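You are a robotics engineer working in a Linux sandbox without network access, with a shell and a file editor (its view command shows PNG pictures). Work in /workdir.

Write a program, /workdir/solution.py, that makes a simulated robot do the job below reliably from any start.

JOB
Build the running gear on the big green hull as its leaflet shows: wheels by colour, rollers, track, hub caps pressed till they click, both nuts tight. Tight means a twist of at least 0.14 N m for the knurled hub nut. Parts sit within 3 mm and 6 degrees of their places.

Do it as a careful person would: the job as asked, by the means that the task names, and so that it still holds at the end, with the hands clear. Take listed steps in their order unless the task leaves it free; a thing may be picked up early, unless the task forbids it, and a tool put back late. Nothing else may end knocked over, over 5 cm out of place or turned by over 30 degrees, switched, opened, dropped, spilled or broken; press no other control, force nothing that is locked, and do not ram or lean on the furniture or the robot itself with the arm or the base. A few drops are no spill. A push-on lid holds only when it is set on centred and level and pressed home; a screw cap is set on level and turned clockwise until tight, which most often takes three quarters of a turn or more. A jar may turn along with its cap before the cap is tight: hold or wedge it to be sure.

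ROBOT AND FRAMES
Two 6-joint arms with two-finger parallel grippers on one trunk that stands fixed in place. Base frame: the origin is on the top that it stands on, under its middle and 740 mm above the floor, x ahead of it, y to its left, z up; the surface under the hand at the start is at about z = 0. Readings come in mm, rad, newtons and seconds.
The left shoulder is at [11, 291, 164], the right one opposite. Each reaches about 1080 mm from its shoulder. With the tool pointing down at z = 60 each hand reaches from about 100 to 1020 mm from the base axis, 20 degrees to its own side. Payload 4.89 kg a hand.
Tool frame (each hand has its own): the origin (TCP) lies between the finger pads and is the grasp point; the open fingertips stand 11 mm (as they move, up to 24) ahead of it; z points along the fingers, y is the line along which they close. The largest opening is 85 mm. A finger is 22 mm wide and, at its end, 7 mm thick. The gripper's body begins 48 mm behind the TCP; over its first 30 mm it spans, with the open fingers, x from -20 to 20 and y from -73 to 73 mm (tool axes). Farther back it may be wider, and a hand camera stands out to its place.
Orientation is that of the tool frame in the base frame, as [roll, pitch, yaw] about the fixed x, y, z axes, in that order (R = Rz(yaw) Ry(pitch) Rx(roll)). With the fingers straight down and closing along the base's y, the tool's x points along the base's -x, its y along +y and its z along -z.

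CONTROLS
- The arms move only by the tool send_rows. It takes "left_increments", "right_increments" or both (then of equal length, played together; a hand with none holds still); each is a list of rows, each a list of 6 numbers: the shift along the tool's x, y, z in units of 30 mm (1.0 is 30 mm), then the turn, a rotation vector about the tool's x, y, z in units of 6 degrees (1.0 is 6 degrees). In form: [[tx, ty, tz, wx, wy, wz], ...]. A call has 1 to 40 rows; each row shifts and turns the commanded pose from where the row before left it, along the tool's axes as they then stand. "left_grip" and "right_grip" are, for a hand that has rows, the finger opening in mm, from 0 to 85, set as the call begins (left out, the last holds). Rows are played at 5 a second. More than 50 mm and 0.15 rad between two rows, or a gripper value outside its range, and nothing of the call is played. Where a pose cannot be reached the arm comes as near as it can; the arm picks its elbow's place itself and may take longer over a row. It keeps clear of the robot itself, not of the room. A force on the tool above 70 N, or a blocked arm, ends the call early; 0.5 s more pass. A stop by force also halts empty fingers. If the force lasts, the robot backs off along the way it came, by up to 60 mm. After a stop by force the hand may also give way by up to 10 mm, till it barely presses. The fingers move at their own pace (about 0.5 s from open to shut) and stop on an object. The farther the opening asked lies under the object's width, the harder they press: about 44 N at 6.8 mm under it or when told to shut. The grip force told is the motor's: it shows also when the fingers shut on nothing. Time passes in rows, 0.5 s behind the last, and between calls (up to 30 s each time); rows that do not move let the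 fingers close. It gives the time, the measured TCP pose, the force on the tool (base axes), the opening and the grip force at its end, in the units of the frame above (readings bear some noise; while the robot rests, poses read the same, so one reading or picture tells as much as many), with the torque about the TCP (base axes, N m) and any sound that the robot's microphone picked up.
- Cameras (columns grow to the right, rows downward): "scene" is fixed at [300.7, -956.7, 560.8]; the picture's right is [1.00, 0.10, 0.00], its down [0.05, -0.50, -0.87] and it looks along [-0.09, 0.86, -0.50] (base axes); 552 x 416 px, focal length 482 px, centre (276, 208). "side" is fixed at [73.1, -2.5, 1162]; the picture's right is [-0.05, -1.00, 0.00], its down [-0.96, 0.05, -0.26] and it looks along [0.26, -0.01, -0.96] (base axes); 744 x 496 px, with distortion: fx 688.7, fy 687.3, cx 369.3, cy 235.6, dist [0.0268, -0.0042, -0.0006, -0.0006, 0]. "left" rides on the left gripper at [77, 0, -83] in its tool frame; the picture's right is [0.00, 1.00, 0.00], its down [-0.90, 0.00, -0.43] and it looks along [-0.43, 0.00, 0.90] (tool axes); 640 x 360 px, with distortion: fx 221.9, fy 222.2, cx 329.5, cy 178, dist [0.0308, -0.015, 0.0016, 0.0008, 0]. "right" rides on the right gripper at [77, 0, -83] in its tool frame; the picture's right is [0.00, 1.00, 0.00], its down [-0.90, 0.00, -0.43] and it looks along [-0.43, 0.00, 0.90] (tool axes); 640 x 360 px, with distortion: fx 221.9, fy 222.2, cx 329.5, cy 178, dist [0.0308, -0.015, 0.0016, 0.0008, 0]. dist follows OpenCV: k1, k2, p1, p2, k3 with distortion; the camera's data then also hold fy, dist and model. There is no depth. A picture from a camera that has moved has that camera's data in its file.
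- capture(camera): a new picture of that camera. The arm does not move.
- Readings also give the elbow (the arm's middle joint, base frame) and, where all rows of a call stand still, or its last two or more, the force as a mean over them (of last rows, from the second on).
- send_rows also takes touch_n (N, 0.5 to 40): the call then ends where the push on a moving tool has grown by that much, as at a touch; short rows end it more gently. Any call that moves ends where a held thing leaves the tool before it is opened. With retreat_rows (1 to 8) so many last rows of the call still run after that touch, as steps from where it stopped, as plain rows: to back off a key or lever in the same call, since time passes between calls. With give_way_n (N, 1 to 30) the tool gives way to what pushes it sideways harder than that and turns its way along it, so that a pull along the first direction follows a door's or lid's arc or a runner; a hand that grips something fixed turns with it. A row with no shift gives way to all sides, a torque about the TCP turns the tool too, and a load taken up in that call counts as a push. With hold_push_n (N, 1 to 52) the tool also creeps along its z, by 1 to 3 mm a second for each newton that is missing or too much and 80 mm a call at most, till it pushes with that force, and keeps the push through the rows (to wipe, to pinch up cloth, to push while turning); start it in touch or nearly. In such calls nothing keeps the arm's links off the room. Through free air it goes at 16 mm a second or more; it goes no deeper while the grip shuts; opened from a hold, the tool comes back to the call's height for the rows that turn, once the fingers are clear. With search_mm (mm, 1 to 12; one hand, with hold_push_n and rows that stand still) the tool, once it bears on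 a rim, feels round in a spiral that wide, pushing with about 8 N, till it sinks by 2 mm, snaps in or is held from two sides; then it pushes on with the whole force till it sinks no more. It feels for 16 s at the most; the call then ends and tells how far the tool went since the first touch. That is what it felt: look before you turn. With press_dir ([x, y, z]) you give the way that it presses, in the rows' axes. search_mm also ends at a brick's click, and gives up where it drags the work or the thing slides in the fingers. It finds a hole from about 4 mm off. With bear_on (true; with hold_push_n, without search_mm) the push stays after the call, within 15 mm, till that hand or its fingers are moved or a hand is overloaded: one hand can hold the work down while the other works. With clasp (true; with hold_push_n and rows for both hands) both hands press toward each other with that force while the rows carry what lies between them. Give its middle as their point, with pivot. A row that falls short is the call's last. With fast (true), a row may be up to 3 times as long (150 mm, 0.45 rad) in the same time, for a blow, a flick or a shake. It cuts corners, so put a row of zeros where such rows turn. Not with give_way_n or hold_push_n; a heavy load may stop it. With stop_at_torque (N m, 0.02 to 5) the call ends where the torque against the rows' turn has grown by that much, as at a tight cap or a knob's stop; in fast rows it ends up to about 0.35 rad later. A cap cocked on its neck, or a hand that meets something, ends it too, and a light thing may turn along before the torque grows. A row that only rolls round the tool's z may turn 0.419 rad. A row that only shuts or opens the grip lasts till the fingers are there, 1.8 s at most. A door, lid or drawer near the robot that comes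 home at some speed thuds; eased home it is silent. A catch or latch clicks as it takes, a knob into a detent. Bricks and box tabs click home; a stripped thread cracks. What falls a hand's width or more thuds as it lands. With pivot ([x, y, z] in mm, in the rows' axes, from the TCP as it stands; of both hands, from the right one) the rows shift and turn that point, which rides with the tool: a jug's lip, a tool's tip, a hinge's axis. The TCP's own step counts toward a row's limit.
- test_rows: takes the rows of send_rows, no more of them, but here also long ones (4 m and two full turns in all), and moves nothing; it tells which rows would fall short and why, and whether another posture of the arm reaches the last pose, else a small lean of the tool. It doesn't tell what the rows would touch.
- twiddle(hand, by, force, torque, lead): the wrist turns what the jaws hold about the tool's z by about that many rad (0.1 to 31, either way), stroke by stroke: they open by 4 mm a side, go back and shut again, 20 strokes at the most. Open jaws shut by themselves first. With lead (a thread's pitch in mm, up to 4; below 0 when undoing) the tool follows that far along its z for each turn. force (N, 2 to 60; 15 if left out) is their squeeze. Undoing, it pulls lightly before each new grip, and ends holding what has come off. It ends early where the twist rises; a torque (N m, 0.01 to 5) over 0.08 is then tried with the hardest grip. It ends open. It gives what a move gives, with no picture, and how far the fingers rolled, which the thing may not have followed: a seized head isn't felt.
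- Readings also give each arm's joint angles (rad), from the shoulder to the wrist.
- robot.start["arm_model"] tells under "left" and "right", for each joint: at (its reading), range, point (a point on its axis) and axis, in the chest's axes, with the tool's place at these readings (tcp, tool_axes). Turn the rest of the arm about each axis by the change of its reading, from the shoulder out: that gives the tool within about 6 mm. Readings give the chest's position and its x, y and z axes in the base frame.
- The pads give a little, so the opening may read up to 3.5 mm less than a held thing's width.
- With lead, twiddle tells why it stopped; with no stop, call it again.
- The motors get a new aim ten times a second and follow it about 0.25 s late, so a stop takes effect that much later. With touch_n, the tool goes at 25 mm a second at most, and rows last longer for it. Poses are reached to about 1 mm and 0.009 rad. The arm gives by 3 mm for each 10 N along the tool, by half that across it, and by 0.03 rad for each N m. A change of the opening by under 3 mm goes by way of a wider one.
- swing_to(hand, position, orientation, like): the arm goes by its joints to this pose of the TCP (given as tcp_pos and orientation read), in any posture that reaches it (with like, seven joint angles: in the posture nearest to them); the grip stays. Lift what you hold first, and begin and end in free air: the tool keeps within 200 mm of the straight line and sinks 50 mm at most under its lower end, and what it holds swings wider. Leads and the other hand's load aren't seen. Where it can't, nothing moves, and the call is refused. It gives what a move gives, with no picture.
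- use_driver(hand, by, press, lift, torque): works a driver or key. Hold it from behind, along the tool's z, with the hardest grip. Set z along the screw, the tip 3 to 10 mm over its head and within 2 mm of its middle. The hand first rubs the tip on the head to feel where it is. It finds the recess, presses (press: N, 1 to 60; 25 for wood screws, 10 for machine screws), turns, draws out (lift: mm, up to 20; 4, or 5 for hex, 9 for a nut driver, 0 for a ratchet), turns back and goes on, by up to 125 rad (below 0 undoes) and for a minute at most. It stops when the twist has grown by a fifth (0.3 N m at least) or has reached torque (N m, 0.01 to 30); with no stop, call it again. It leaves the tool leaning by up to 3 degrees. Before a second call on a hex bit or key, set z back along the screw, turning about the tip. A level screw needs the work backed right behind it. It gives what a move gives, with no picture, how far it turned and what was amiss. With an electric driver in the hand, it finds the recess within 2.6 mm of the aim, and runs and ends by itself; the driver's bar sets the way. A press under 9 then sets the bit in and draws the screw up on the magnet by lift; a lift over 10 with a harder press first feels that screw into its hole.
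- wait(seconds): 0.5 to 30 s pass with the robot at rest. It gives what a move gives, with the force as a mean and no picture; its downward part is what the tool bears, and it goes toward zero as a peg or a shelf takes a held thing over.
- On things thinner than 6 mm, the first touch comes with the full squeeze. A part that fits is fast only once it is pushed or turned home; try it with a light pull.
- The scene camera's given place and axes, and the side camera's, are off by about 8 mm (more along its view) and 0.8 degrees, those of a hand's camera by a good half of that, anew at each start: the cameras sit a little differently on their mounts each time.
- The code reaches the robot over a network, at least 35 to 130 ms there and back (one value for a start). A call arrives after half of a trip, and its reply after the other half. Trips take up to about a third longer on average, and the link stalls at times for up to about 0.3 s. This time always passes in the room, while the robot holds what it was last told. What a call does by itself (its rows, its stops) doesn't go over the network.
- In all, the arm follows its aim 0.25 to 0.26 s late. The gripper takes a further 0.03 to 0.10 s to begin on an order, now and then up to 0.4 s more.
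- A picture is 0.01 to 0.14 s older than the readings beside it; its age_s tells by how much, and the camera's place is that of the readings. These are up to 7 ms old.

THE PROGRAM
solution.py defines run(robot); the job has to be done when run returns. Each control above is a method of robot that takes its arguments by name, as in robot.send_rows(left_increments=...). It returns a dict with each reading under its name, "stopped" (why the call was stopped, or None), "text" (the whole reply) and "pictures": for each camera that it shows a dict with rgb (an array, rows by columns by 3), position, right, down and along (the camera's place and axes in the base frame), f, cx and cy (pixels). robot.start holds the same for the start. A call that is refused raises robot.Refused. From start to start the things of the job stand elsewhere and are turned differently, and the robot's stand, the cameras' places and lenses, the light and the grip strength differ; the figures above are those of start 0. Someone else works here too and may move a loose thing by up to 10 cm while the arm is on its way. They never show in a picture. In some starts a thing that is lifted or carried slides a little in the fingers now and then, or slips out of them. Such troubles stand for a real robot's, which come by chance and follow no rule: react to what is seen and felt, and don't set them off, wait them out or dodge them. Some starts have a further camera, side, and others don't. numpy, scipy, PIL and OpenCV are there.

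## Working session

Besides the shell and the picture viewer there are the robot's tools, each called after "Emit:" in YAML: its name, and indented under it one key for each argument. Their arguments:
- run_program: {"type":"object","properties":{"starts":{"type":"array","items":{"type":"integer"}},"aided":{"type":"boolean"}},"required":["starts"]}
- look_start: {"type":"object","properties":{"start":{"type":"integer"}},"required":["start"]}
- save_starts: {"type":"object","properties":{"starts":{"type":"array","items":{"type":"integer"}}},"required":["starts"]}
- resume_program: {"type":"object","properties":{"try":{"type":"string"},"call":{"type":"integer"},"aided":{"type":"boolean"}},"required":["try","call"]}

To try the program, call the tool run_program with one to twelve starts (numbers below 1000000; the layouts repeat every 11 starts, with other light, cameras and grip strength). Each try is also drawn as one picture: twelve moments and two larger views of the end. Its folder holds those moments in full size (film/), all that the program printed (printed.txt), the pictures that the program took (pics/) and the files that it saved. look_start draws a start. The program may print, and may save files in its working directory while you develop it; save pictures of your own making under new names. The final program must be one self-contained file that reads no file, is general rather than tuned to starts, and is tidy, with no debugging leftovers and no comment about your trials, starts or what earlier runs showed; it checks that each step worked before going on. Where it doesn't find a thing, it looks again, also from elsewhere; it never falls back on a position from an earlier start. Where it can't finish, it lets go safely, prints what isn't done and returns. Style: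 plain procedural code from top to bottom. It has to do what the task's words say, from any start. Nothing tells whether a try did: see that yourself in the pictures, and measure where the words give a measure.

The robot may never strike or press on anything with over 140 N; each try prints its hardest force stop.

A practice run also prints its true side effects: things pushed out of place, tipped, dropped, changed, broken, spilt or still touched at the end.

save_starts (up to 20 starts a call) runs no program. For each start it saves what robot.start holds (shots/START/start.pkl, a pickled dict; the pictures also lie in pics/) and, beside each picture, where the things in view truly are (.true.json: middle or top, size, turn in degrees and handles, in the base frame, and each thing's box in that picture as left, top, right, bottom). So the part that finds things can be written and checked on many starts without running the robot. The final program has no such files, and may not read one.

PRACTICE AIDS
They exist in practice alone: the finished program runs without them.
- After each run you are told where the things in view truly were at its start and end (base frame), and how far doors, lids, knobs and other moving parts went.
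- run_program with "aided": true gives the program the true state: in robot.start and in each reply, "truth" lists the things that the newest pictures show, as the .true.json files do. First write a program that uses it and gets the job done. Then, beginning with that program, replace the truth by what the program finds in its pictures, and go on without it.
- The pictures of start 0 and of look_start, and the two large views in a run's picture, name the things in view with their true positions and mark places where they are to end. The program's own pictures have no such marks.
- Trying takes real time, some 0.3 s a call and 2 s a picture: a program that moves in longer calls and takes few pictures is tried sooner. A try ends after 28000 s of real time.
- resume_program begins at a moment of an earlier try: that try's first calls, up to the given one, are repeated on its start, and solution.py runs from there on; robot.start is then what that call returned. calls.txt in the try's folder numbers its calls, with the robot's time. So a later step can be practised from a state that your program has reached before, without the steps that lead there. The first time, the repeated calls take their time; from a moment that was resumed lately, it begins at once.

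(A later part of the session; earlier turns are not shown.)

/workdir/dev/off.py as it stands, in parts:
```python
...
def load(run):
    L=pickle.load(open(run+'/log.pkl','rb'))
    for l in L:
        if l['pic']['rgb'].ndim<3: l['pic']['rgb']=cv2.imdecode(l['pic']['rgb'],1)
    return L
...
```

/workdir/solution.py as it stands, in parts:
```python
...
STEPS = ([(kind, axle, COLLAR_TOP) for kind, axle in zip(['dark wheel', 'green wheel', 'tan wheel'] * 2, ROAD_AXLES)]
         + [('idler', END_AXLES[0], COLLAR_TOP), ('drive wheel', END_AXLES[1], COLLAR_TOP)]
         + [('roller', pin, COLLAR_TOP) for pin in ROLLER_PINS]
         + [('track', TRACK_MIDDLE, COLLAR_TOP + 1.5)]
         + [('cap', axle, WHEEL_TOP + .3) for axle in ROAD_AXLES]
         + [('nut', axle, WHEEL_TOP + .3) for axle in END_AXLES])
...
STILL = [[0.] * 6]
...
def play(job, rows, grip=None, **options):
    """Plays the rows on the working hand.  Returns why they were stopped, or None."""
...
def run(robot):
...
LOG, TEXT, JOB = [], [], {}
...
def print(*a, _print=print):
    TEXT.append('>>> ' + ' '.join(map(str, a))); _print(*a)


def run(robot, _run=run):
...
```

```bash
cd /workdir && cat dev/p4_move.py dev/x_dev.py
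```

```text
# ---------------------------------------------------------------- moving

def act(job, control, **arguments):
    """Calls a control of the robot and keeps what it reads and hears."""
    job['now'] = getattr(job['robot'], control)(**arguments)
    job['heard'] += str(job['now'].get('heard') or '')
    return job['now']


def pose_now(job):
    return read_pose(job['now'], job['hand'])


def gap_now(job):
    return min(job['now'][job['hand'] + '_finger_gap'], 85)


def raised(pose, height):
    return pose + [0, 0, height, 0, 0, 0]


def poses_along(hand, corners, stride):
    """Poses from corner to corner; the long legs swing round the arm's foot."""
    poses = [corners[0]]
    for a, b in zip(corners, corners[1:]):
        ends = [complex(*(corner[:2] - ARM_FOOT[hand])) for corner in (a, b)]
        radius, angle, long = np.abs(ends), np.angle(ends), np.linalg.norm(b[:2] - a[:2]) > 200
        across = np.hypot(np.ptp(radius), radius.max() * np.ptp(angle)) if long else np.linalg.norm(b[:2] - a[:2])
        count = max(np.hypot(across, b[2] - a[2]) / stride, abs(b[3:] - a[3:]).sum() / min(7.5, stride / 2), 1)
        count = int(np.ceil(count)) + 1
        leg = np.linspace(a, b, count)
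        if long:
            arc = np.linspace(*radius, count) * np.exp(1j * np.linspace(*angle, count))
            leg[:, :2] = ARM_FOOT[hand] + np.c_[arc.real, arc.imag]
        poses += list(leg[1:])
    return np.array(poses)


def rows_along(poses):
    axes = tool_axes(poses)
    shifts = np.einsum('kji,kj->ki', axes[:-1], np.diff(poses[:, :3], axis=0)) / 30
    turns = Rotation.from_matrix(axes[:-1].transpose(0, 2, 1) @ axes[1:]).as_rotvec(degrees=True) / 6
    return np.c_[shifts, turns].tolist()


def play(job, rows, grip=None, **options):
    """Plays the rows on the working hand.  Returns why they were stopped, or None."""
    if grip is not None:
        options[job['hand'] + '_grip'] = float(np.clip(grip, 0, 85))
    for first in range(0, len(rows), 40):
        if act(job, 'send_rows', **{job['hand'] + '_increments': rows[first:first + 40]}, **options)['stopped']:
            break
    if job['held'] and gap_now(job) < WIDTH[SHAPE_OF[job['held']['kind']]] - 6:
        raise Trouble('the %s slipped out of the fingers' % job['held']['kind'])
    return job['now']['stopped']


def glide(job, goal, stride=30, grip=None, **options):
    """Moves straight to a pose near by.  Returns why it was stopped, or None."""
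    return play(job, rows_along(poses_along(job['hand'], [pose_now(job), goal], stride)) + STILL, grip, **options)


def settle(job, goal, tolerance):
    """Corrects the last millimetres that the arm stands off a pose."""
    for _ in range(4):
        miss = abs(pose_now(job) - goal)
        if np.linalg.norm(miss[:2]) < tolerance and miss[2] < 1.2 and miss[3:].max() < .25:
            break
        play(job, rows_along(np.array([pose_now(job), goal])) + STILL * 2)


def set_grip(job, gap):
    play(job, STILL * 2, gap)


def ways(hand, start, goal):
    """The corners of ways from start to goal, the simplest first."""
    yield [start, goal]
    for height in (120, 230, 280, 340, 420, 500):
        up, over = (raised(pose, max(0, height - pose[2])) for pose in (start, goal))
        yield [start, up, over, goal]
        yield [start, up, np.r_[over[:3], up[3:]], over, goal]
        yield [start, up, np.r_[up[:3], over[3:]], over, goal]
    chance = np.random.default_rng(0)
    for _ in range(60):
        height = chance.uniform(240, 520)
        up, over = (raised(pose, max(0, height - pose[2]) * chance.integers(2)) for pose in (start, goal))
        middle = np.r_[(start[:2] + goal[:2]) / 2 + chance.normal(0, 120, 2), height,
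                       start[3] + (goal[3] - start[3]) * chance.uniform(), 0, 0]
        yield [start, up, middle, over, goal]


def route(job, goal, gap):
    """The poses of a free way to the goal, or None."""
    hand, start, best = job['hand'], pose_now(job), (8, None)
    for corners in ways(hand, start, goal):
        poses = poses_along(hand, corners, 16)
        room = clearance(job, hand, poses, gap, held=job['held'])
        if room[-1] < 1:
            return None
        wanted = np.minimum(25, np.minimum(*(min(room[k], 20) + .12 * np.linalg.norm(poses[:, :3] - poses[k, :3], axis=1)
                                             for k in (0, -1))))
        lack = (wanted - room).max() + 99 * (room.min() < min(room[0], 3) - 2)
        if lack < best[0]:
            poses = poses_along(hand, corners, 40)
            if in_reach(job, poses):
                best = (lack, poses)
        if best[0] < 2:
            break
    return best[1]


def in_reach(job, poses):
    """Whether the robot itself finds that it can follow these poses."""
    picks = np.unique(np.linspace(0, len(poses) - 1, min(len(poses), 41)).round().astype(int))
    try:
        reply = job['robot'].test_rows(**{job['hand'] + '_increments': rows_along(poses[picks])})
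    except job['robot'].Refused:
        return False
    return 'every row is in reach' in reply['text']


def travel(job, goal, grip=None):
    """Takes the working hand to a pose by a free way.  Returns False where there is none."""
    for _ in range(3):
        poses = route(job, goal, gap_now(job) if grip is None else grip)
        if poses is None:
            return False
        stopped = play(job, rows_along(poses) + STILL, grip)
        if stopped:
            raise Trouble('the arm was stopped on its way: %s' % stopped)
        if 3 < abs(pose_now(job) - goal).max() < 12:
            glide(job, goal)
        if abs(pose_now(job) - goal).max() < 12:
            return True
    return False


def look(job):
    """A view from the working hand's camera."""
    hand = job['hand']
    picture = job['robot'].capture(camera=hand)['pictures'][hand]
    view = make_view(picture, job['now'], hand, job['mounts'].get(hand, np.zeros(6)))
    if job['held']:
        view['arms'].append(placed(view['pose'][None], load_balls(job['held']) + [0, 0, 0, 5])[0])
    return mounted(view, view['mount'])


def park(job, hand):
    job['hand'], rest = hand, rest_pose(job, hand)
    if abs(pose_now(job) - rest).max() > 30 and not travel(job, rest):
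        raise Trouble('the %s arm finds no way out of the work' % hand)




# ================= development only
import pickle, time, traceback, copy
np.set_printoptions(precision=1, suppress=True, linewidth=200)
LOG, TEXT, JOB = [], [], {}


def state(job):
    return copy.deepcopy({k: v for k, v in job.items() if k not in ('robot', 'now')})


def plain(r):
    return {k: v for k, v in r.items() if k not in ('pictures', 'arm_model')}


def dev(job, tag, **k):
    h = job['hand']; r = job['now']
    if 'grasp' in k:
        g = k['grasp']; k = dict(at=g['thing']['at'][:2], choice=g['choice'], room=g['room'], len=g['length'], hand=g['hand'])
    TEXT.append('c%d t%.0f %d %s %s F%s M%s g%.1f %s %s' % (JOB['n'], r['time'], len(job['fitted']), (job['held'] or {}).get('kind', ''), tag, r[h + '_ft_force'], r[h + '_moment'], r[h + '_finger_gap'],
                ' '.join('%s=%s' % (a, '%.2f' % b if isinstance(b, float) else b) for a, b in k.items()), r.get('heard', '')))
    JOB['bad'] = JOB.get('bad', 0) + (tag == 'trouble')
    if JOB['bad'] > 6 or r['time'] > JOB['t0'] + 1300: raise RuntimeError('dev abort')
    if tag in ('shut', 'left', 'trouble'):
        JOB['tag'] = tag; look(job)


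class Spy:
    def __init__(self, robot):
        self.robot, self.start, self.Refused = robot, robot.start, robot.Refused

    def __getattr__(self, name):
        def call(**k):
            t = time.time(); r = getattr(self.robot, name)(**k); JOB['n'] += 1; JOB['real'][name] = JOB['real'].get(name, 0) + round(time.time() - t, 1)
            if name == 'capture':
                pic = dict(r['pictures'][k['camera']]); pic['rgb'] = cv2.imencode('.png', pic['rgb'])[1]
                job = JOB['job']; tag = JOB.pop('tag', None) or [f.name for f in traceback.extract_stack() if f.name not in ('look', 'call', 'tour', 'dev')][-1]
                LOG.append(dict(tag=tag, hand=k['camera'], pic=pic, r=plain(job['now']), job=state(job), n=JOB['n'], truth=r.get('truth')))
            elif name == 'test_rows':
                if 'every row is in reach' not in r['text']: TEXT.append('c%d test: %s' % (JOB['n'], r['text'][:300]))
            else:
                extra = {a: b for a, b in r.items() if not a.startswith(('left', 'right', 'chest', 'truth', 'pict', 'text', 'time', 'stopped', 'arm_m', 'head'))}
                if [e for e in extra if 'went since' not in e] or r['stopped'] and 'as was asked' not in r['stopped']: TEXT.append('c%d   ! %s %s' % (JOB['n'], str(r['stopped'])[:110], extra))
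                JOB.setdefault('calls', []).append((JOB['n'], name, k, plain(r)))
            return r
        return call


def act(job, control, _act=act, **k):
    JOB['job'] = job
    return _act(job, control, **k)


def print(*a, _print=print):
    TEXT.append('>>> ' + ' '.join(map(str, a))); _print(*a)


def run(robot, _run=run):
    JOB.clear(); LOG.clear(); TEXT.clear(); JOB.update(n=0, t0=robot.start['time'], real={}); t = time.time()
    try:
        _run(Spy(robot))
    except Exception:
        print(traceback.format_exc()[-1500:])
    finally:
        TEXT.append('real %.0f cpu %.0f %s' % (time.time() - t, time.process_time(), {a: round(b) for a, b in JOB['real'].items()}))
        pickle.dump(LOG, open('log.pkl', 'wb')); pickle.dump(JOB.get('calls'), open('calls.pkl', 'wb')); open('log.txt', 'w').write('\n'.join(TEXT) + '\n')
```

```bash
cd /workdir && cat dev/p5_job.py
```

```text
# ---------------------------------------------------------------- looking round

def tour(job, centre, offsets):
    """Views from those of the poses round a centre that the hand can get to."""
    views = []
    for offset in offsets:
        if travel(job, np.r_[centre[:2], 0, 0, 0, 0] + offset, 85):
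            views.append(look(job))
    return views


def find_hull(job):
    """Finds the hull from high above, and again from straight over it."""
    for y in (-320, -560, -80):
        for view in tour(job, (440, y), [(0, 0, 420, 0, 10, 0)]):
            guess, match = spot_hull(view)
            for view in tour(job, guess, [(85, 0, 400, 0, 10, 0)] * int(match > .3)):
                hull, match = spot_hull(view)
                hull, share = fit_hull(dict(job, hull=hull), [view], (6, 4, 2))
                if match > .4 and share > .4:
                    job['hull'], job['bench'] = hull, hull if job['bench'] is None else job['bench']
                    return
    raise Trouble('the green hull was not found')


def calibration_tour(job, centre, more=()):
    """Measures how the working hand's camera sits, and returns the views taken for it."""
    views = []
    for height in (0, 40):
        views += tour(job, centre, np.array(CALIBRATION_POSES + list(more)) + [0, 0, height, 0, 0, 0])
        mount = calibrate(views)
        if mount is not None:
            job['mounts'][job['hand']] = mount
            return [mounted(view, mount) for view in views]
    raise Trouble('the %s camera could not be calibrated' % job['hand'])


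def survey(job):
    """Finds the hull, calibrates the right camera and maps the loose parts."""
    park(job, 'left')
    job['hand'] = 'right'
    find_hull(job)
    park(job, 'left')
    job['hand'] = 'right'
    views = calibration_tour(job, job['hull'], TABLE_POSES)
    job['hull'] = fit_hull(job, views, (4, 2))[0]
    job['hull'] = job['bench'] = fit_hull(job, [view for view in views if view['pose'][2] < 290], (2, 1.5))[0]
    for view in views:
        note_parts(job, view)


def take_hand(job, hand):
    """Makes this the working hand, with the other one out of its way."""
    if hand != job['hand']:
        park(job, OTHER[hand])
        job['hand'] = hand
    if hand not in job['mounts']:
        calibration_tour(job, job['hull'] + [-20, 270, 0])


def worth(thing):
    return thing['match'] - thing['range'] / 1500


def forget(job, thing):
    job['loose'] = [other for other in job['loose'] if other is not thing]


def is_gone(plan, thing):
    """Whether the plan shows bare table where the thing should be."""
    posts = np.array(posts_of(thing))
    if thing['kind'] == 'track':
        points = np.c_[posts[:, :2], posts[:, 4] / 2]
    else:
        points = circle_edge(thing['at'] + [0, 0, posts[-1, 4] / 2], 4, np.arange(12.))[:, :3]
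    odd, free = (sample(plan[key], plan_cells(plan, points)[None])[0] for key in ('odd', 'free'))
    return (free > .9).sum() >= min(len(points), 30) and odd[free > .9].mean() < .2


def note_parts(job, view):
    """Brings the map of the loose parts up to date with a view, and returns the round parts that it shows."""
    plan = table_plan(job, view)
    if plan is None:
        return []
    job['loose'] = [thing for thing in job['loose'] if not is_gone(plan, thing)]
    parts = see_parts(plan)
    for part in parts:
        known = [thing for thing in job['loose'] if thing['kind'] != 'track' and overlap(thing, part)]
        if all(worth(part) > worth(thing) for thing in known):
            for thing in known:
                forget(job, thing)
            job['loose'].append(part)
    kinds = [thing['kind'] for thing in job['loose'] + [job['held']] if thing] + [step[0] for step in job['fitted']]
    if 'track' not in kinds and view['place'][2] > 180:
        track = see_track(plan)
        if track:
            job['loose'].append(measure(job, track, [view])[0])
    return parts


def search_table(job, kind):
    """Looks over the table from one place after another until a part of this kind shows."""
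    take_hand(job, 'right')
    for offset in TABLE_POSES + MORE_TABLE_POSES:
        for view in tour(job, job['bench'], [offset]):
            note_parts(job, view)
        if any(thing['kind'] == kind for thing in job['loose']):
            return
    raise Trouble('no %s was found' % kind)


# ---------------------------------------------------------------- picking up

def all_of(*values):
    """Every combination of the values, one to a row."""
    return np.stack(np.meshgrid(*values, indexing='ij'), -1).reshape(-1, len(values)).astype(float)


def grasp_poses(thing, choices):
    """The poses that grip a thing for choices of yaw, pitch, roll and offset along the fingers' width."""
    shape, (yaw, pitch, roll, offset) = SHAPE_OF[thing['kind']], choices.T
    poses = np.c_[np.zeros((len(choices), 3)), choices[:, :3]]
    ahead = np.c_[np.cos(np.radians(yaw)), np.sin(np.radians(yaw)), 0 * yaw]
    tips = thing['at'] + ahead * (offset - 7 * np.clip(pitch / 20, -1, 1))[:, None]
    tips[:, 2] += FINGERTIP_HEIGHT[shape] + 11 * abs(np.sin(np.radians(pitch)))
    tips[:, 2] += (WIDTH[shape] / 2 + 4) * abs(np.sin(np.radians(roll)))
    poses[:, :3] = tips - fingertip(WIDTH[shape]) * tool_axes(poses)[:, :, 2]
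    return poses


def way_out(job, hand, pose, gap, skip=None):
    """The straight line, up or back along the fingers, with most room: its direction, its length and that room."""
    best, lengths = (None, None, -99), np.arange(0, 260, 12.)
    back = -tool_axes(pose)[:, 2]
    for direction in (back, unit(back + [0, 0, 1]), np.array([0, 0, 1.]))[:1 + 2 * any(pose[4:])]:
        room = clearance(job, hand, pose + lengths[:, None] * np.r_[direction, 0, 0, 0], gap, skip)
        ends = np.nonzero((room > 22) & (lengths >= HOVER))[0]
        if len(ends) and room[:ends[0]].min() > best[2] + 1:
            best = (np.r_[direction, 0, 0, 0], lengths[ends[0]], room[:ends[0]].min())
    return best


def best_grasp(job, thing, hand, pitches, rolls, spare):
    """Of these tilts of the hand, the grasp with most room and least tilt, or None."""
    is_track, mirror = thing['kind'] == 'track', 1 if hand == 'right' else -1
    yaws = thing['yaw'] + 90 + 180 * np.arange(-3, 3) if is_track else mirror * np.arange(-180, 250, 10)
    choices = all_of(yaws, pitches, rolls, np.arange(-90, 91, 15) if is_track else [0])
    poses, gap = grasp_poses(thing, choices), min(85, WIDTH[SHAPE_OF[thing['kind']]] + spare)
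    room = np.concatenate([clearance(job, hand, part, gap, thing) for part in np.array_split(poses, len(poses) // 200 + 1)])
    cost = abs(choices) @ [.01, .08, .1, .05] + .05 * np.maximum(-choices[:, 1], 0)
    merit, best = np.minimum(room, 14) - cost, None
    for k in np.argsort(-merit)[:60]:
        if room[k] < 1 or best and merit[k] <= best['merit']:
            continue
        direction, length, least = way_out(job, hand, poses[k], gap, thing)
        if least > 1 and (not best or min(least, 14) - cost[k] > best['merit']):
            best = dict(thing=thing, hand=hand, choice=choices[k], gap=gap, direction=direction, length=length,
                        room=least, merit=min(least, 14) - cost[k])
    return best


def plan_grasp(job, things):
    """The easiest grasp of any of these things."""
    grasps = []
    for hand, pitches, rolls, spare, enough in GRASP_STYLES:
        for thing in things:
            grasp = best_grasp(job, thing, hand, pitches, [0] if thing['kind'] == 'track' else rolls, spare)
            if grasp and grasp['room'] >= enough:
                return grasp
            grasps += [grasp] if grasp else []
    return max(grasps, key=lambda grasp: grasp['room'], default=None)


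def inspect_track(job, track):
    """The track measured from straight above with the whole of it in the picture, or None if it is not there."""
    for pitch, height in ((25, 130), (25, 200), (10, 260)):
        for yaw in sorted(track['yaw'] + 180 * np.arange(-2, 3), key=lambda yaw: abs(yaw - 30))[:2]:
            pose = np.array([0, 0, height, yaw, pitch, 0.])
            pose[:2] = track['at'][:2] - (tool_axes(pose) @ CAMERA_PLACE)[:2]
            if travel(job, pose, 85):
                view = look(job)
                forget(job, track)
                note_parts(job, view)
                for found in [thing for thing in job['loose'] if thing['kind'] == 'track']:
                    return found if np.linalg.norm(found['at'] - track['at']) < 30 else None
                return None
    return track


def confirm(job, thing):
    """The thing as the camera shows it from just above, or None if it is no longer there."""
    view = look(job)
    if thing['kind'] == 'track':
        seen, share = measure(job, thing, [view], (2, 1.5))
        return thing if share > .5 and abs(seen['at'] - thing['at']).max() < 2.5 else None
    parts = [part for part in note_parts(job, view) if overlap(part, thing) and part['match'] > .7]
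    seen, share = measure(job, parts[0] if parts else thing, [view])
    job['loose'] = [other for other in job['loose'] if other['kind'] == 'track' or not overlap(other, thing)]
    if not parts and share < .6:
        return None
    job['loose'].append(seen)
    return seen if seen['kind'] == thing['kind'] and np.linalg.norm(seen['at'] - thing['at']) < 6 else None


def reach_for(job, kind):
    """Brings a hand over a part of this kind and returns the grasp, with the part as seen from there."""
    for _ in range(8):
        if not any(thing['kind'] == kind for thing in job['loose']):
            search_table(job, kind)
        things = sorted((thing for thing in job['loose'] if thing['kind'] == kind), key=lambda thing: -worth(thing))
        if kind == 'track':
            take_hand(job, 'right')
            things = [inspect_track(job, things[0])]
            if not things[0]:
                continue
        grasp = plan_grasp(job, things)
        if not grasp:
            raise Trouble('there is no room to grip the %s' % kind)
        take_hand(job, grasp['hand'])
        pose = grasp_poses(grasp['thing'], grasp['choice'][None])[0]
        if not travel(job, pose + grasp['length'] * grasp['direction'], grasp['gap']):
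            raise Trouble('there is no way to the %s' % kind)
        if grasp['length'] > HOVER and glide(job, pose + HOVER * grasp['direction'], 10, touch_n=6):
            glide(job, pose + grasp['length'] * grasp['direction'], 10)
            raise Trouble('the hand met something on its way to the %s' % kind)
        seen = confirm(job, grasp['thing'])
        if seen:
            return dict(grasp, thing=seen)
        glide(job, pose + grasp['length'] * grasp['direction'], 15)
    raise Trouble('no %s was where it had been seen' % kind)


def pick_up(job, kind):
    grasp = reach_for(job, kind)
    thing, width = grasp['thing'], WIDTH[SHAPE_OF[kind]]
    pose = grasp_poses(thing, grasp['choice'][None])[0]
    clear = pose + grasp['length'] * grasp['direction']
    settle(job, pose + HOVER * grasp['direction'], 1.2)
    if glide(job, pose, 10, touch_n=6):
        glide(job, clear, 15)
        raise Trouble('the fingers met something above the %s' % kind)
    settle(job, pose, .8)
    pose = pose_now(job)
    set_grip(job, 0)
    forget(job, thing)
    if abs(gap_now(job) - width) > 3:
        set_grip(job, grasp['gap'])
        glide(job, clear, 15)
        raise Trouble('the fingers did not close on the %s' % kind)
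    job['held'] = dict(kind=kind, source=thing, pose=pose_in_hand(thing, pose, grasp['choice']))
    dev(job, 'shut', grasp=grasp)
    glide(job, clear, 15)


def pose_in_hand(thing, pose, choice):
    """The tool's pose in the frame of a thing that the fingers have just centred and squared."""
    yaw = 90 * np.sign(wrap(pose[3] - thing['yaw'])) if thing['kind'] == 'track' else 0
    if choice[2]:
        return grasp_poses(dict(thing, at=np.zeros(3)), choice[None] * [0, 1, 0, 0])[0]
    along = to_frame(np.r_[thing['at'][:2], pose[3]], pose[:3])[0]
    place = to_base(np.array([0, 0, yaw]), [along, 0, pose[2] - thing['at'][2]])
    return np.r_[place, yaw, pose[4], 0]


# ---------------------------------------------------------------- putting down and fitting

def pose_for(held, at, yaw):
    """The tool's pose that stands the held thing upright at this place, turned by this yaw."""
    return np.r_[to_base(np.r_[at[:2], yaw], held['pose'][:3]) + [0, 0, at[2]], held['pose'][3:] + [yaw, 0, 0]]


def plan_turn(job, target, enough):
    """The yaw of the held thing at which the hand has most room to set it at the target, or None."""
    held, hand = job['held'], job['hand']
    yaws = target['yaw'] + 360 * np.arange(-1, 2) if held['kind'] == 'track' else np.arange(-240, 241, 10.)
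    poses, gap = np.array([pose_for(held, target['at'], yaw) for yaw in yaws]), gap_now(job) + RELEASE
    room = np.min([clearance(job, hand, raised(poses, height), min(gap, 85)) for height in (0, 20, 45)], axis=0)
    merit = np.minimum(room, 10) - abs(poses[:, 3] - pose_now(job)[3]) / 90 - abs(poses[:, 3] - 20) / 60
    if held['kind'] == 'nut':
        merit -= abs(poses[:, 3] - NUT_YAW * (1 if hand == 'right' else -1)) / 5
    return yaws[merit.argmax()] if room[merit.argmax()] > enough else None


def free_spots(job):
    """Places on the open table that the right hand reaches upright, the nearest first."""
    spots = to_base(job['bench'], all_of(np.arange(-260, -80, 20), np.arange(-380, 400, 20), [0]))
    posts = np.reshape([post for thing in job['loose'] for post in posts_of(thing)], (-1, 5))
    spots = spots[furniture_distance(job, spots) > 60]
    spots = spots[post_distance(posts, spots) > 45] if len(posts) else spots
    spots = spots[clearance(job, 'right', np.c_[spots + [0, 0, 30], 0 * spots], 60) > 15]
    return spots[np.argsort(np.linalg.norm(spots - pose_now(job)[:3], axis=1))]


def foot_height(job):
    return pose_now(job)[2] - job['held']['pose'][2]


def lower(job, depth, touch, stride=5):
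    """Goes straight down until the push has grown by touch newtons.  Returns whether it did."""
    return bool(glide(job, raised(pose_now(job), -depth), stride, touch_n=touch))


def let_go(job):
    job['held'] = None
    set_grip(job, gap_now(job) + RELEASE)
    glide(job, raised(pose_now(job), 45), 15)


def put_down(job):
    """Stands the held thing on the open table."""
    held = job['held']
    targets = [held['source']] if held['kind'] == 'track' else [dict(held['source'], at=at) for at in free_spots(job)[:60]]
    for target in targets:
        yaw = plan_turn(job, target, 4)
        if yaw is not None and travel(job, raised(pose_for(held, target['at'], yaw), 35)):
            lower(job, 45, 3)
            let_go(job)
            job['loose'].append(target)
            return
    raise Trouble('there is no room to put the %s down' % held['kind'])


def check_over_hull(job):
    """Measures the hull and the thing in the fingers in one picture."""
    view, held = look(job), job['held']
    hull, share = fit_hull(job, [view], (3, 1.5, 1.5))
    view = mounted(dict(view, arms=view['arms'][:-1]), view['mount'])
    pose, met = fit_held(held, view, [1, .3, .3, .2 if held['kind'] == 'track' else .001, .3, .001], (3, 1.5, 1.5))
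    dev(job, 'over', dhull=hull - job['hull'], share=share, dheld=pose - held['pose'], met=met)
    if share > .35:
        job['hull'] = hull
    if met > .5 and held['kind'] != 'track':
        held['pose'] = pose


def push(job, force, rows, **options):
    """Presses straight down with a steady force."""
    return play(job, rows, hold_push_n=force, press_dir=(-tool_axes(pose_now(job))[2]).tolist(), **options)


def slide_on(job, home, tip):
    """Slides a wheel or a roller down its pin, feeling for the hole if it stands on the tip."""
    lower(job, foot_height(job) - home + 3, 9)
    dev(job, 'touch', foot=foot_height(job))
    if foot_height(job) > home + 2:
        push(job, 9, STILL * 8)
        dev(job, 'push', foot=foot_height(job))
    if foot_height(job) > tip - 4:
        push(job, 8, STILL * 2, search_mm=4)
        dev(job, 'search', foot=foot_height(job))
    if home + 2 < foot_height(job) < tip - 4:
        lower(job, foot_height(job) - home + 3, 9)
        dev(job, 'down', foot=foot_height(job))
    return foot_height(job) < home + 2


def lay_track(job, home):
    lower(job, foot_height(job) - WHEEL_TOP + 6, 2.5, 1.5)
    dev(job, 'touch', foot=foot_height(job))
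    if foot_height(job) < WHEEL_TOP - 4:
        lower(job, foot_height(job) - home + 3, 4, 3)
        dev(job, 'down', foot=foot_height(job))
    return foot_height(job) < home + 2


def press_cap(job, home):
    job['heard'] = ''
    lower(job, foot_height(job) - home + 3, 4, 3)
    dev(job, 'touch', foot=foot_height(job))
    if foot_height(job) > home + 3:
        push(job, 8, STILL * 6)
        dev(job, 'push', foot=foot_height(job))
    if foot_height(job) > home + 3:
        push(job, 8, STILL * 2, search_mm=4)
        dev(job, 'search', foot=foot_height(job))
    for force in (18, 28):
        if 'snap' not in job['heard'] and foot_height(job) < home + 3.5:
            push(job, force, STILL * 5)
            dev(job, 'push', foot=foot_height(job))
    return 'snap' in job['heard']


def start_nut(job, home):
    """Turns the nut onto the thread and tries it with a light pull."""
    lower(job, foot_height(job) - home, 4, 3)
    dev(job, 'touch', foot=foot_height(job))
    axis = (-job['held']['pose'][:3] @ tool_axes(job['held']['pose'])).tolist()
    push(job, 4, [[0, 0, 0, 0, 0, 2.5]] * 14, pivot=axis)
    dev(job, 'turned', foot=foot_height(job))
    pose = pose_now(job)
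    play(job, rows_along(np.array([pose, raised(pose, 4)])) + STILL * 3)
    dev(job, 'pull', foot=foot_height(job))
    return job['now'][job['hand'] + '_ft_force'][2] < -3.5


def tighten_nut(job, target):
    glide(job, raised(pose_now(job), -2))
    height = pose_now(job)[2]
    job['held'] = None
    set_grip(job, WIDTH['nut'] + RELEASE)
    settle(job, np.r_[target['at'][:2], height, NUT_YAW * (1 if job['hand'] == 'right' else -1) - 90, 0, 0], .6)
    for _ in range(4):
        reply = act(job, 'twiddle', hand=job['hand'], by=30, force=15, torque=.2, lead=1)
        dev(job, 'twiddle', text=reply['text'][:400])
        if 'rose to the torque asked for' in reply['text']:
            return True
    return False


def fit_part(job, step):
    """Sets the held part on its place and lets go of it there."""
    kind, _, home = step
    held, tip = job['held'], PIN_TOP if kind == 'roller' else AXLE_TOP
    yaw = plan_turn(job, at_home(job, step), .5)
    if yaw is None or not travel(job, raised(pose_for(held, at_home(job, step)['at'], yaw), AXLE_TOP + 15 - home)):
        raise Trouble('there is no way to the place of the %s' % kind)
    for _ in range(3):
        check_over_hull(job)
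        target = at_home(job, step)
        yaw += wrap(target['yaw'] - yaw) if kind == 'track' else 0
        seat = pose_for(held, target['at'], yaw)
        glide(job, raised(seat, tip + 5 - home), 10)
        settle(job, raised(seat, tip + 5 - home), .5)
        dev(job, 'set', miss=pose_now(job) - raised(seat, tip + 5 - home))
        if kind == 'nut':
            done = start_nut(job, home) and tighten_nut(job, target)
        elif kind == 'cap':
            done = press_cap(job, home)
        elif kind == 'track':
            done = lay_track(job, home)
        else:
            done = slide_on(job, home, tip)
        if done:
            dev(job, 'done', miss=pose_now(job) - seat)
            let_go(job)
            return
        glide(job, np.r_[pose_now(job)[:2], seat[2] + AXLE_TOP + 15 - home, pose_now(job)[3:]], 10)
        glide(job, raised(seat, AXLE_TOP + 15 - home))
    raise Trouble('the %s did not go on' % kind)


def can_fit(job, step, grasp_tilt):
    return grasp_tilt <= (2 if step[0] == 'nut' else 32) and plan_turn(job, at_home(job, step), 1) is not None


def do_step(job, step):
    for _ in range(6):
        try:
            pick_up(job, step[0])
            if abs(pose_now(job)[5]) < 3 and can_fit(job, step, abs(pose_now(job)[4])):
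                fit_part(job, step)
                job['fitted'].append(step)
                dev(job, 'left')
                return
            put_down(job)
        except Trouble as trouble:
            print('Trying again: %s.' % trouble)
            dev(job, 'trouble')
            recover(job)
    raise Trouble('the %s could not be fitted' % step[0])


def recover(job):
    if job['held'] and gap_now(job) < WIDTH[SHAPE_OF[job['held']['kind']]] - 6:
        job['held'] = None
    if job['held']:
        put_down(job)


def run(robot):
    job = dict(robot=robot, now=robot.start, hand='right', heard='', mounts={}, hull=None, bench=None, fitted=[],
               loose=[], held=None)
    try:
        survey(job)
        for step in STEPS:
            do_step(job, step)
    except Trouble as trouble:
        print('Stopped: %s.' % trouble)
    park(job, job['hand'])
    left = [step[0] for step in STEPS if step not in job['fitted']]
    print('Not fitted: %s.' % ', '.join(left) if left else 'The running gear is built.')
```

```bash
cd /workdir && cat dev/build.sh dev/ed.py dev/off.py dev/lg.py dev/truth.py; grep -v '   ! ' runs/010_start3/log.txt | sed 's/F\[[^]]*\] M\[[^]]*\]//' | tail -25; ls runs/010_start3
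```

```text
#!/bin/bash
# build.sh dev|final
cd /workdir
if [ "$1" = final ]; then cat dev/p[0-9]_*.py | grep -v '^ *dev(job' > solution.py; else cat dev/p[0-9]_*.py dev/x_dev.py $2 > solution.py; fi
python3 -c "import ast;ast.parse(open('solution.py').read())" && wc -l solution.py
def sub(f,a,b):
    f='/workdir/dev/'+f;s=open(f).read();assert s.count(a)==1,(f,s.count(a),a);open(f,'w').write(s.replace(a,b))
def cut(f,start,end,new):
    f='/workdir/dev/'+f;s=open(f).read();i=s.index(start);j=s.index(end,i) if end else len(s);open(f,'w').write(s[:i]+new+s[j:])
H,G,V,MV,J,X='p1_head.py','p2_geo.py','p3_vis.py','p4_move.py','p5_job.py','x_dev.py'
import sys,time,pickle,glob; sys.path.insert(0,'/workdir/dev')
exec(''.join(open(f).read() for f in sorted(glob.glob('/workdir/dev/p[0-9]_*.py'))))
from truth import *
np.set_printoptions(precision=2,suppress=True,linewidth=170)
K={'road':'wheel','idle':'idler','toot':'drive wheel','retu':'roller','hub ':'cap','moul':'track'}
def load(run):
    L=pickle.load(open(run+'/log.pkl','rb'))
    for l in L:
        if l['pic']['rgb'].ndim<3: l['pic']['rgb']=cv2.imdecode(l['pic']['rgb'],1)
    return L
def view_of(l,mount=None):
    h=l.get('hand','right');return dict(make_view(l['pic'],l['r'],h,l['job']['mounts'].get(h,np.zeros(6)) if mount is None else mount),tag=l['tag'])
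def views_of(run,mount=None): return [view_of(l,mount) for l in load(run)]
def mkjob(i,loose=False):
    job=dict(hull=np.array([383.,Y[i],0]),bench=np.array([383.,Y[i],0]),fitted=[],loose=[],hand=None,held=None)
    if loose:
        col=iter(['dark wheel','green wheel','tan wheel']*2)
        job['loose']=[dict(kind=K[t['name'][:4]] if t['name'][:4]!='road' else next(col),at=np.r_[t['centre'][:2],0.],yaw=t['yaw']+90) for t in things(i)]
    return job
def draw(view,edges,sc=3):
    a=cv2.resize(view['rgb'][:,:,::-1],None,fx=sc,fy=sc,interpolation=2)
    for u in project(view,edges[:,:3]): cv2.circle(a,tuple(np.int32((u+.5)*sc)),1,(0,0,255),-1)
    return a[::-1,::-1].copy()
M=pickle.load(open('/workdir/dev/mounts.pkl','rb'))
import sys,pickle,cv2,numpy as np
# lg.py run cols scale crop(x0,x1,y0,y1 in rotated picture) idx-or-tag...
L=pickle.load(open(sys.argv[1]+'/log.pkl','rb'));cols=int(sys.argv[2]);sc=float(sys.argv[3]);x0,x1,y0,y1=map(int,sys.argv[4].split(','))
sel=[]
for a in sys.argv[5:]:
    if a.isdigit(): sel.append(int(a))
    elif a.replace(':','').isdigit(): sel+=list(range(*map(int,a.split(':'))))
    else: sel+=[i for i,l in enumerate(L) if a in l['tag']]
ims=[]
for i in sel:
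    im=L[i]['pic']['rgb'];im=(im if im.ndim==3 else cv2.imdecode(im,1))[::-1,::-1,::-1];im=np.clip(im*(210/np.percentile(im,90)),0,255).astype(np.uint8)[y0:y1,x0:x1]
    im=cv2.resize(im,None,fx=sc,fy=sc,interpolation=2);cv2.putText(im,'%d %s'%(i,L[i]['tag']),(4,16),0,.55,(0,255,255),1);ims.append(im)
while len(ims)%cols: ims.append(ims[0]*0)
cv2.imwrite('v/a.png',np.vstack([np.hstack(ims[i:i+cols]) for i in range(0,len(ims),cols)]))
import json,glob,numpy as np
Y={0:-115,1:-515,2:-65,3:-215,4:-215,5:-115,6:-115,7:-115,8:-515,9:-515,10:-115}
def things(i):
    out={}
    for f in glob.glob('/workdir/shots/%d/pics/*.true.json'%i):
        for t in json.load(open(f))['things']: out[(t['name'],*t['centre'])]=t
    return list(out.values())
if __name__=='__main__':
  for i in range(11):
    T=things(i);print('L',i,Y[i],' '.join('%s(%d,%d)'%(t['name'].split()[0][:3],t['centre'][0]-383,t['centre'][1]-Y[i]) for t in T))
  print({(t['name'],tuple(t['size'])) for i in range(11) for t in things(i)})
c327 t449 9 roller set  g15.8 miss=[-0.1 -0.4 -0.4  0.2  0.2  0.2] 
c328 t451 9 roller touch  g15.8 foot=151.61 
c328 t451 9 roller done  g15.8 miss=[ 0.4 -0.3 -0.4  0.2  0.2  0.2] 
c330 t454 10  left  g24.0  
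c340 t468 10 roller shut  g16.1 at=[ 385.5 -468.2] choice=[-60.   0.   0.   0.] room=12.86 len=96.00 hand=right 
c348 t476 10 roller over  g16.1 dhull=[-0.2 -0.2 -0. ] share=0.70 dheld=[ 0.3  0.1  0.3 -0.   0.2  0. ] met=0.72 
c353 t482 10 roller set  g16.1 miss=[ 0.6 -0.3  0.2 -0.3  0.3  0.1] 
c354 t484 10 roller touch  g16.1 foot=152.10 
c354 t484 10 roller done  g16.1 miss=[ 0.4 -0.1  0.1 -0.3  0.3  0.1] 
c356 t486 11  left  g23.8  
>>> Trying again: no track was where it had been seen.
c430 t606 11  trouble  g85.2  
>>> Trying again: no track was where it had been seen.
c503 t724 11  trouble  g85.2  
>>> Trying again: no track was where it had been seen.
c576 t843 11  trouble  g85.2  
>>> Trying again: no track was where it had been seen.
c649 t961 11  trouble  g85.2  
>>> Trying again: no track was where it had been seen.
c722 t1078 11  trouble  g85.2  
>>> Trying again: no track was where it had been seen.
c795 t1194 11  trouble  g85.2  
>>> Stopped: the track could not be fitted.
>>> Not fitted: track, cap, cap, cap, cap, cap, cap, nut, nut.
real 2155 cpu 223
calls.pkl
calls.txt
film
film.png
log.pkl
log.txt
pics
printed.txt
solution.py
```

```bash
cd /workdir && cat > dev/resume.py <<'EOF'
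# resume.py run index|tag:k  -> builds solution.py that goes on from that logged picture
import sys,pickle,base64,subprocess
L=pickle.load(open('/workdir/runs/%s/log.pkl'%sys.argv[1],'rb'))
a=sys.argv[2]
if a=='list':
    for i,l in enumerate(L): print(i,l['n'],l['tag'],len(l['job']['fitted']),end=' | ')
    sys.exit()
l=[l for l in L if l['n']==int(a)][0]
open('/workdir/dev/x_res.py','w').write('''
import base64
def survey(job):
    job.update(pickle.loads(base64.b64decode(%r))); JOB['n']=%d
    job['fitted']=[s for s in STEPS[:len(job['fitted'])]]
    play(job, STILL)
def do_step(job, step, _do=do_step):
    if step not in job['fitted']: _do(job, step)
'''%(base64.b64encode(pickle.dumps(l['job'])),l['n'])+(open(sys.argv[3]).read() if len(sys.argv)>3 else ''))
subprocess.run(['/workdir/dev/build.sh','dev','dev/x_res.py'])
print('resume at call',l['n'],l['tag'],len(l['job']['fitted']))
EOF
python3 dev/resume.py 010_start3 list | cut -c1-2000; echo; sed -n 350,362p runs/010_start3/calls.txt | cut -c1-200
```

```text
0 7 find_hull 0 | 1 11 find_hull 0 | 2 18 calibration_tour 0 | 3 22 calibration_tour 0 | 4 26 calibration_tour 0 | 5 30 calibration_tour 0 | 6 34 calibration_tour 0 | 7 38 calibration_tour 0 | 8 42 calibration_tour 0 | 9 46 calibration_tour 0 | 10 50 calibration_tour 0 | 11 54 calibration_tour 0 | 12 58 calibration_tour 0 | 13 62 calibration_tour 0 | 14 66 calibration_tour 0 | 15 70 calibration_tour 0 | 16 74 calibration_tour 0 | 17 78 calibration_tour 0 | 18 82 confirm 0 | 19 86 shut 0 | 20 91 check_over_hull 0 | 21 98 left 1 | 22 102 confirm 1 | 23 107 shut 1 | 24 112 check_over_hull 1 | 25 118 left 2 | 26 122 confirm 2 | 27 129 shut 2 | 28 136 check_over_hull 2 | 29 146 left 3 | 30 151 confirm 3 | 31 157 shut 3 | 32 162 check_over_hull 3 | 33 169 left 4 |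 34 173 confirm 4 | 35 176 shut 4 | 36 183 check_over_hull 4 | 37 192 left 5 | 38 197 confirm 5 | 39 202 shut 5 | 40 209 check_over_hull 5 | 41 214 check_over_hull 5 | 42 224 left 6 | 43 228 confirm 6 | 44 236 shut 6 | 45 238 trouble 6 | 46 242 search_table 6 | 47 247 confirm 6 | 48 255 shut 6 | 49 262 check_over_hull 6 | 50 267 left 7 | 51 273 confirm 7 | 52 278 shut 7 | 53 283 check_over_hull 7 | 54 289 left 8 | 55 294 confirm 8 | 56 299 shut 8 | 57 304 check_over_hull 8 | 58 311 left 9 | 59 316 confirm 9 | 60 319 shut 9 | 61 324 check_over_hull 9 | 62 331 left 10 | 63 336 confirm 10 | 64 341 shut 10 | 65 348 check_over_hull 10 | 66 357 left 11 | 67 362 inspect_track 11 | 68 366 confirm 11 | 69 371 inspect_track 11 | 70 375 confirm 11 | 71 380 inspect_track 11 | 72 384 confirm 11 | 73 389 inspect_track 11 | 74 393 confirm 11 | 75 398 inspect_track 11 | 76 402 confirm 11 | 77 407 inspect_track 11 | 78 411 confirm 11 | 79 416 inspect_track 11 | 80 420 confirm 11 | 81 425 inspect_track 11 | 82 429 confirm 11 | 83 431 trouble 11 | 84 435 inspect_track 11 | 85 439 confirm 11 | 86 444 inspect_track 11 | 87 448 confirm 11 | 88 453 inspect_track 11 | 89 457 confirm 11 | 90 462 inspect_track 11 | 91 466 confirm 11 | 92 

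350 478.5 s send_rows
351 479.7 s send_rows
352 480.9 s send_rows
353 482.0 s send_rows
354 483.8 s send_rows
355 485.0 s send_rows
356 486.4 s send_rows
357 486.6 s capture
358 486.8 s test_rows
359 486.9 s test_rows
360 489.9 s send_rows
361 490.8 s send_rows
362 490.9 s capture
```

```bash
cd /workdir && python3 dev/resume.py 010_start3 357
```

```text
1462 solution.py
resume at call 357 left 11
```

Emit:
resume_program:
  try: "010_start3"
  call: 357

```text
start 3: the program ran to its end; ended at 550 s after 47 calls; force stops 0; side effects: big track is still touched; picture: runs/011_start3/film.png
truly, at the start (base frame, mm): road wheel middle [484.0, 120.0, 10.0], turned 138.0 degrees; road wheel middle [284.0, -18.0, 10.0], turned 129.0 degrees; road wheel middle [380.0, 125.0, 10.0], turned -103.0 degrees; road wheel middle [428.0, 48.0, 10.0], turned -12.0 degrees; road wheel middle [264.0, 84.0, 10.0], turned -108.0 degrees; road wheel middle [186.0, 133.0, 10.0], turned -162.0 degrees; idler wheel middle [562.0, 77.0, 10.0], turned -130.0 degrees; toothed drive wheel middle [488.0, 202.0, 10.0], turned -131.0 degrees; return roller middle [437.0, -462.0, 10.0], turned -74.0 degrees; return roller middle [385.0, -467.0, 10.0], turned -72.0 degrees; return roller middle [501.0, -597.0, 10.0], turned 71.0 degrees; moulded track middle [175.0, -201.0, 9.0], turned 84.0 degrees; hub cap middle [279.0, -450.0, 6.0], turned 27.0 degrees; hub cap middle [222.0, -431.0, 6.0], turned -14.0 degrees; hub cap middle [370.0, -548.0, 6.0], turned -149.0 degrees; hub cap middle [254.0, -314.0, 6.0], turned 72.0 degrees
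truly, at the end (base frame, mm): road wheel middle [382.0, -86.0, 162.0], turned 161.0 degrees; road wheel middle [382.0, -138.0, 162.0], turned 176.0 degrees; road wheel middle [382.0, -189.0, 162.0], turned -154.0 degrees; road wheel middle [382.0, -240.0, 162.0], turned 9.0 degrees; road wheel middle [382.0, -291.0, 162.0], turned -164.0 degrees; road wheel middle [186.0, 133.0, 10.0], turned -162.0 degrees; idler wheel middle [562.0, 77.0, 10.0], turned -130.0 degrees; toothed drive wheel middle [488.0, 202.0, 10.0], turned -131.0 degrees; return roller middle [437.0, -462.0, 10.0], turned -74.0 degrees; return roller middle [385.0, -467.0, 10.0], turned -72.0 degrees; return roller middle [501.0, -597.0, 10.0], turned 71.0 degrees; moulded track middle [313.0, -721.0, 402.0], turned 0.0 degrees; hub cap middle [279.0, -450.0, 6.0], turned 27.0 degrees; hub cap middle [222.0, -431.0, 6.0], turned -14.0 degrees; hub cap middle [370.0, -548.0, 6.0], turned -149.0 degrees; hub cap middle [254.0, -314.0, 6.0], turned 72.0 degrees
Trying again: the track did not go on.
Stopped: there is no room to put the track down.
Not fitted: track, cap, cap, cap, cap, cap, cap, nut, nut.
```

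```bash
cd /workdir; cat runs/011_start3/log.txt; python3 dev/lg.py runs/011_start3 2 1.3 0,640,0,360 0:8
```

```text
c366 t503 11 track shut F[-0.1, -0.6, -0.7] M[0.01, -0.01, 0.0] g66.0 at=[ 175.1 -201.2] choice=[84.2  0.   0.  15. ] room=15.69 len=60.00 hand=right 
c377 t514 11 track over F[-8.1, -3.3, -0.5] M[-0.12, 0.37, 1.5] g68.3 dhull=[-0.6 -0.1 -0. ] share=0.31 dheld=[ 0.1  0.   0.5 -0.2 -0.3  0. ] met=0.29 
c382 t520 11 track set F[-5.6, -1.6, -0.3] M[0.01, 0.28, 1.02] g69.2 miss=[-0.2 -0.1  0.7 -0.4  0.   0.1] 
c383 t523 11 track touch F[-2.2, -0.5, 0.3] M[0.0, 0.09, 0.28] g69.2 foot=168.50 
c386 t526 11 track over F[-1.5, 0.1, -1.0] M[0.01, 0.05, 0.28] g69.2 dhull=[1.1 0.6 0.4] share=0.46 dheld=[-0.1  0.  -0.  -0.1 -0.1 -0. ] met=0.17 
c389 t530 11 track set F[-2.7, -1.4, 0.2] M[0.11, 0.08, 0.53] g69.0 miss=[-0.1  0.1 -0.9  0.1  0.   0.1] 
c390 t532 11 track touch F[-1.9, -1.4, 0.9] M[0.05, 0.02, 0.32] g69.0 foot=173.30 
c393 t535 11 track over F[-3.9, -2.0, -0.6] M[0.03, 0.18, 0.85] g68.7 dhull=[ 1.1 -0.7  0.2] share=0.42 dheld=[ 0.8  0.  -0.4 -0.1  0.   0. ] met=0.22 
c398 t541 11 track set F[-8.0, -2.4, -0.3] M[0.05, 0.23, 1.5] g68.9 miss=[ 0.1  0.  -0.5  0.1 -0.1 -0. ] 
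c399 t543 11 track touch F[-2.0, -0.5, 0.9] M[0.02, 0.03, 0.34] g69.0 foot=176.30 
>>> Trying again: the track did not go on.
c401 t545 11 track trouble F[-0.4, 0.3, -1.0] M[-0.03, 0.03, -0.05] g68.1  
>>> Stopped: there is no room to put the track down.
>>> Not fitted: track, cap, cap, cap, cap, cap, cap, nut, nut.
real 116 cpu 7 {'send_rows': 93, 'test_rows': 7, 'capture': 10}Traceback (most recent call last):
  File "/workdir/dev/lg.py", line 11, in <module>
    im=L[i]['pic']['rgb'];im=(im if im.ndim==3 else cv2.imdecode(im,1))[::-1,::-1,::-1];im=np.clip(im*(210/np.percentile(im,90)),0,255).astype(np.uint8)[y0:y1,x0:x1]
       ~^^^
IndexError: list index out of range
```

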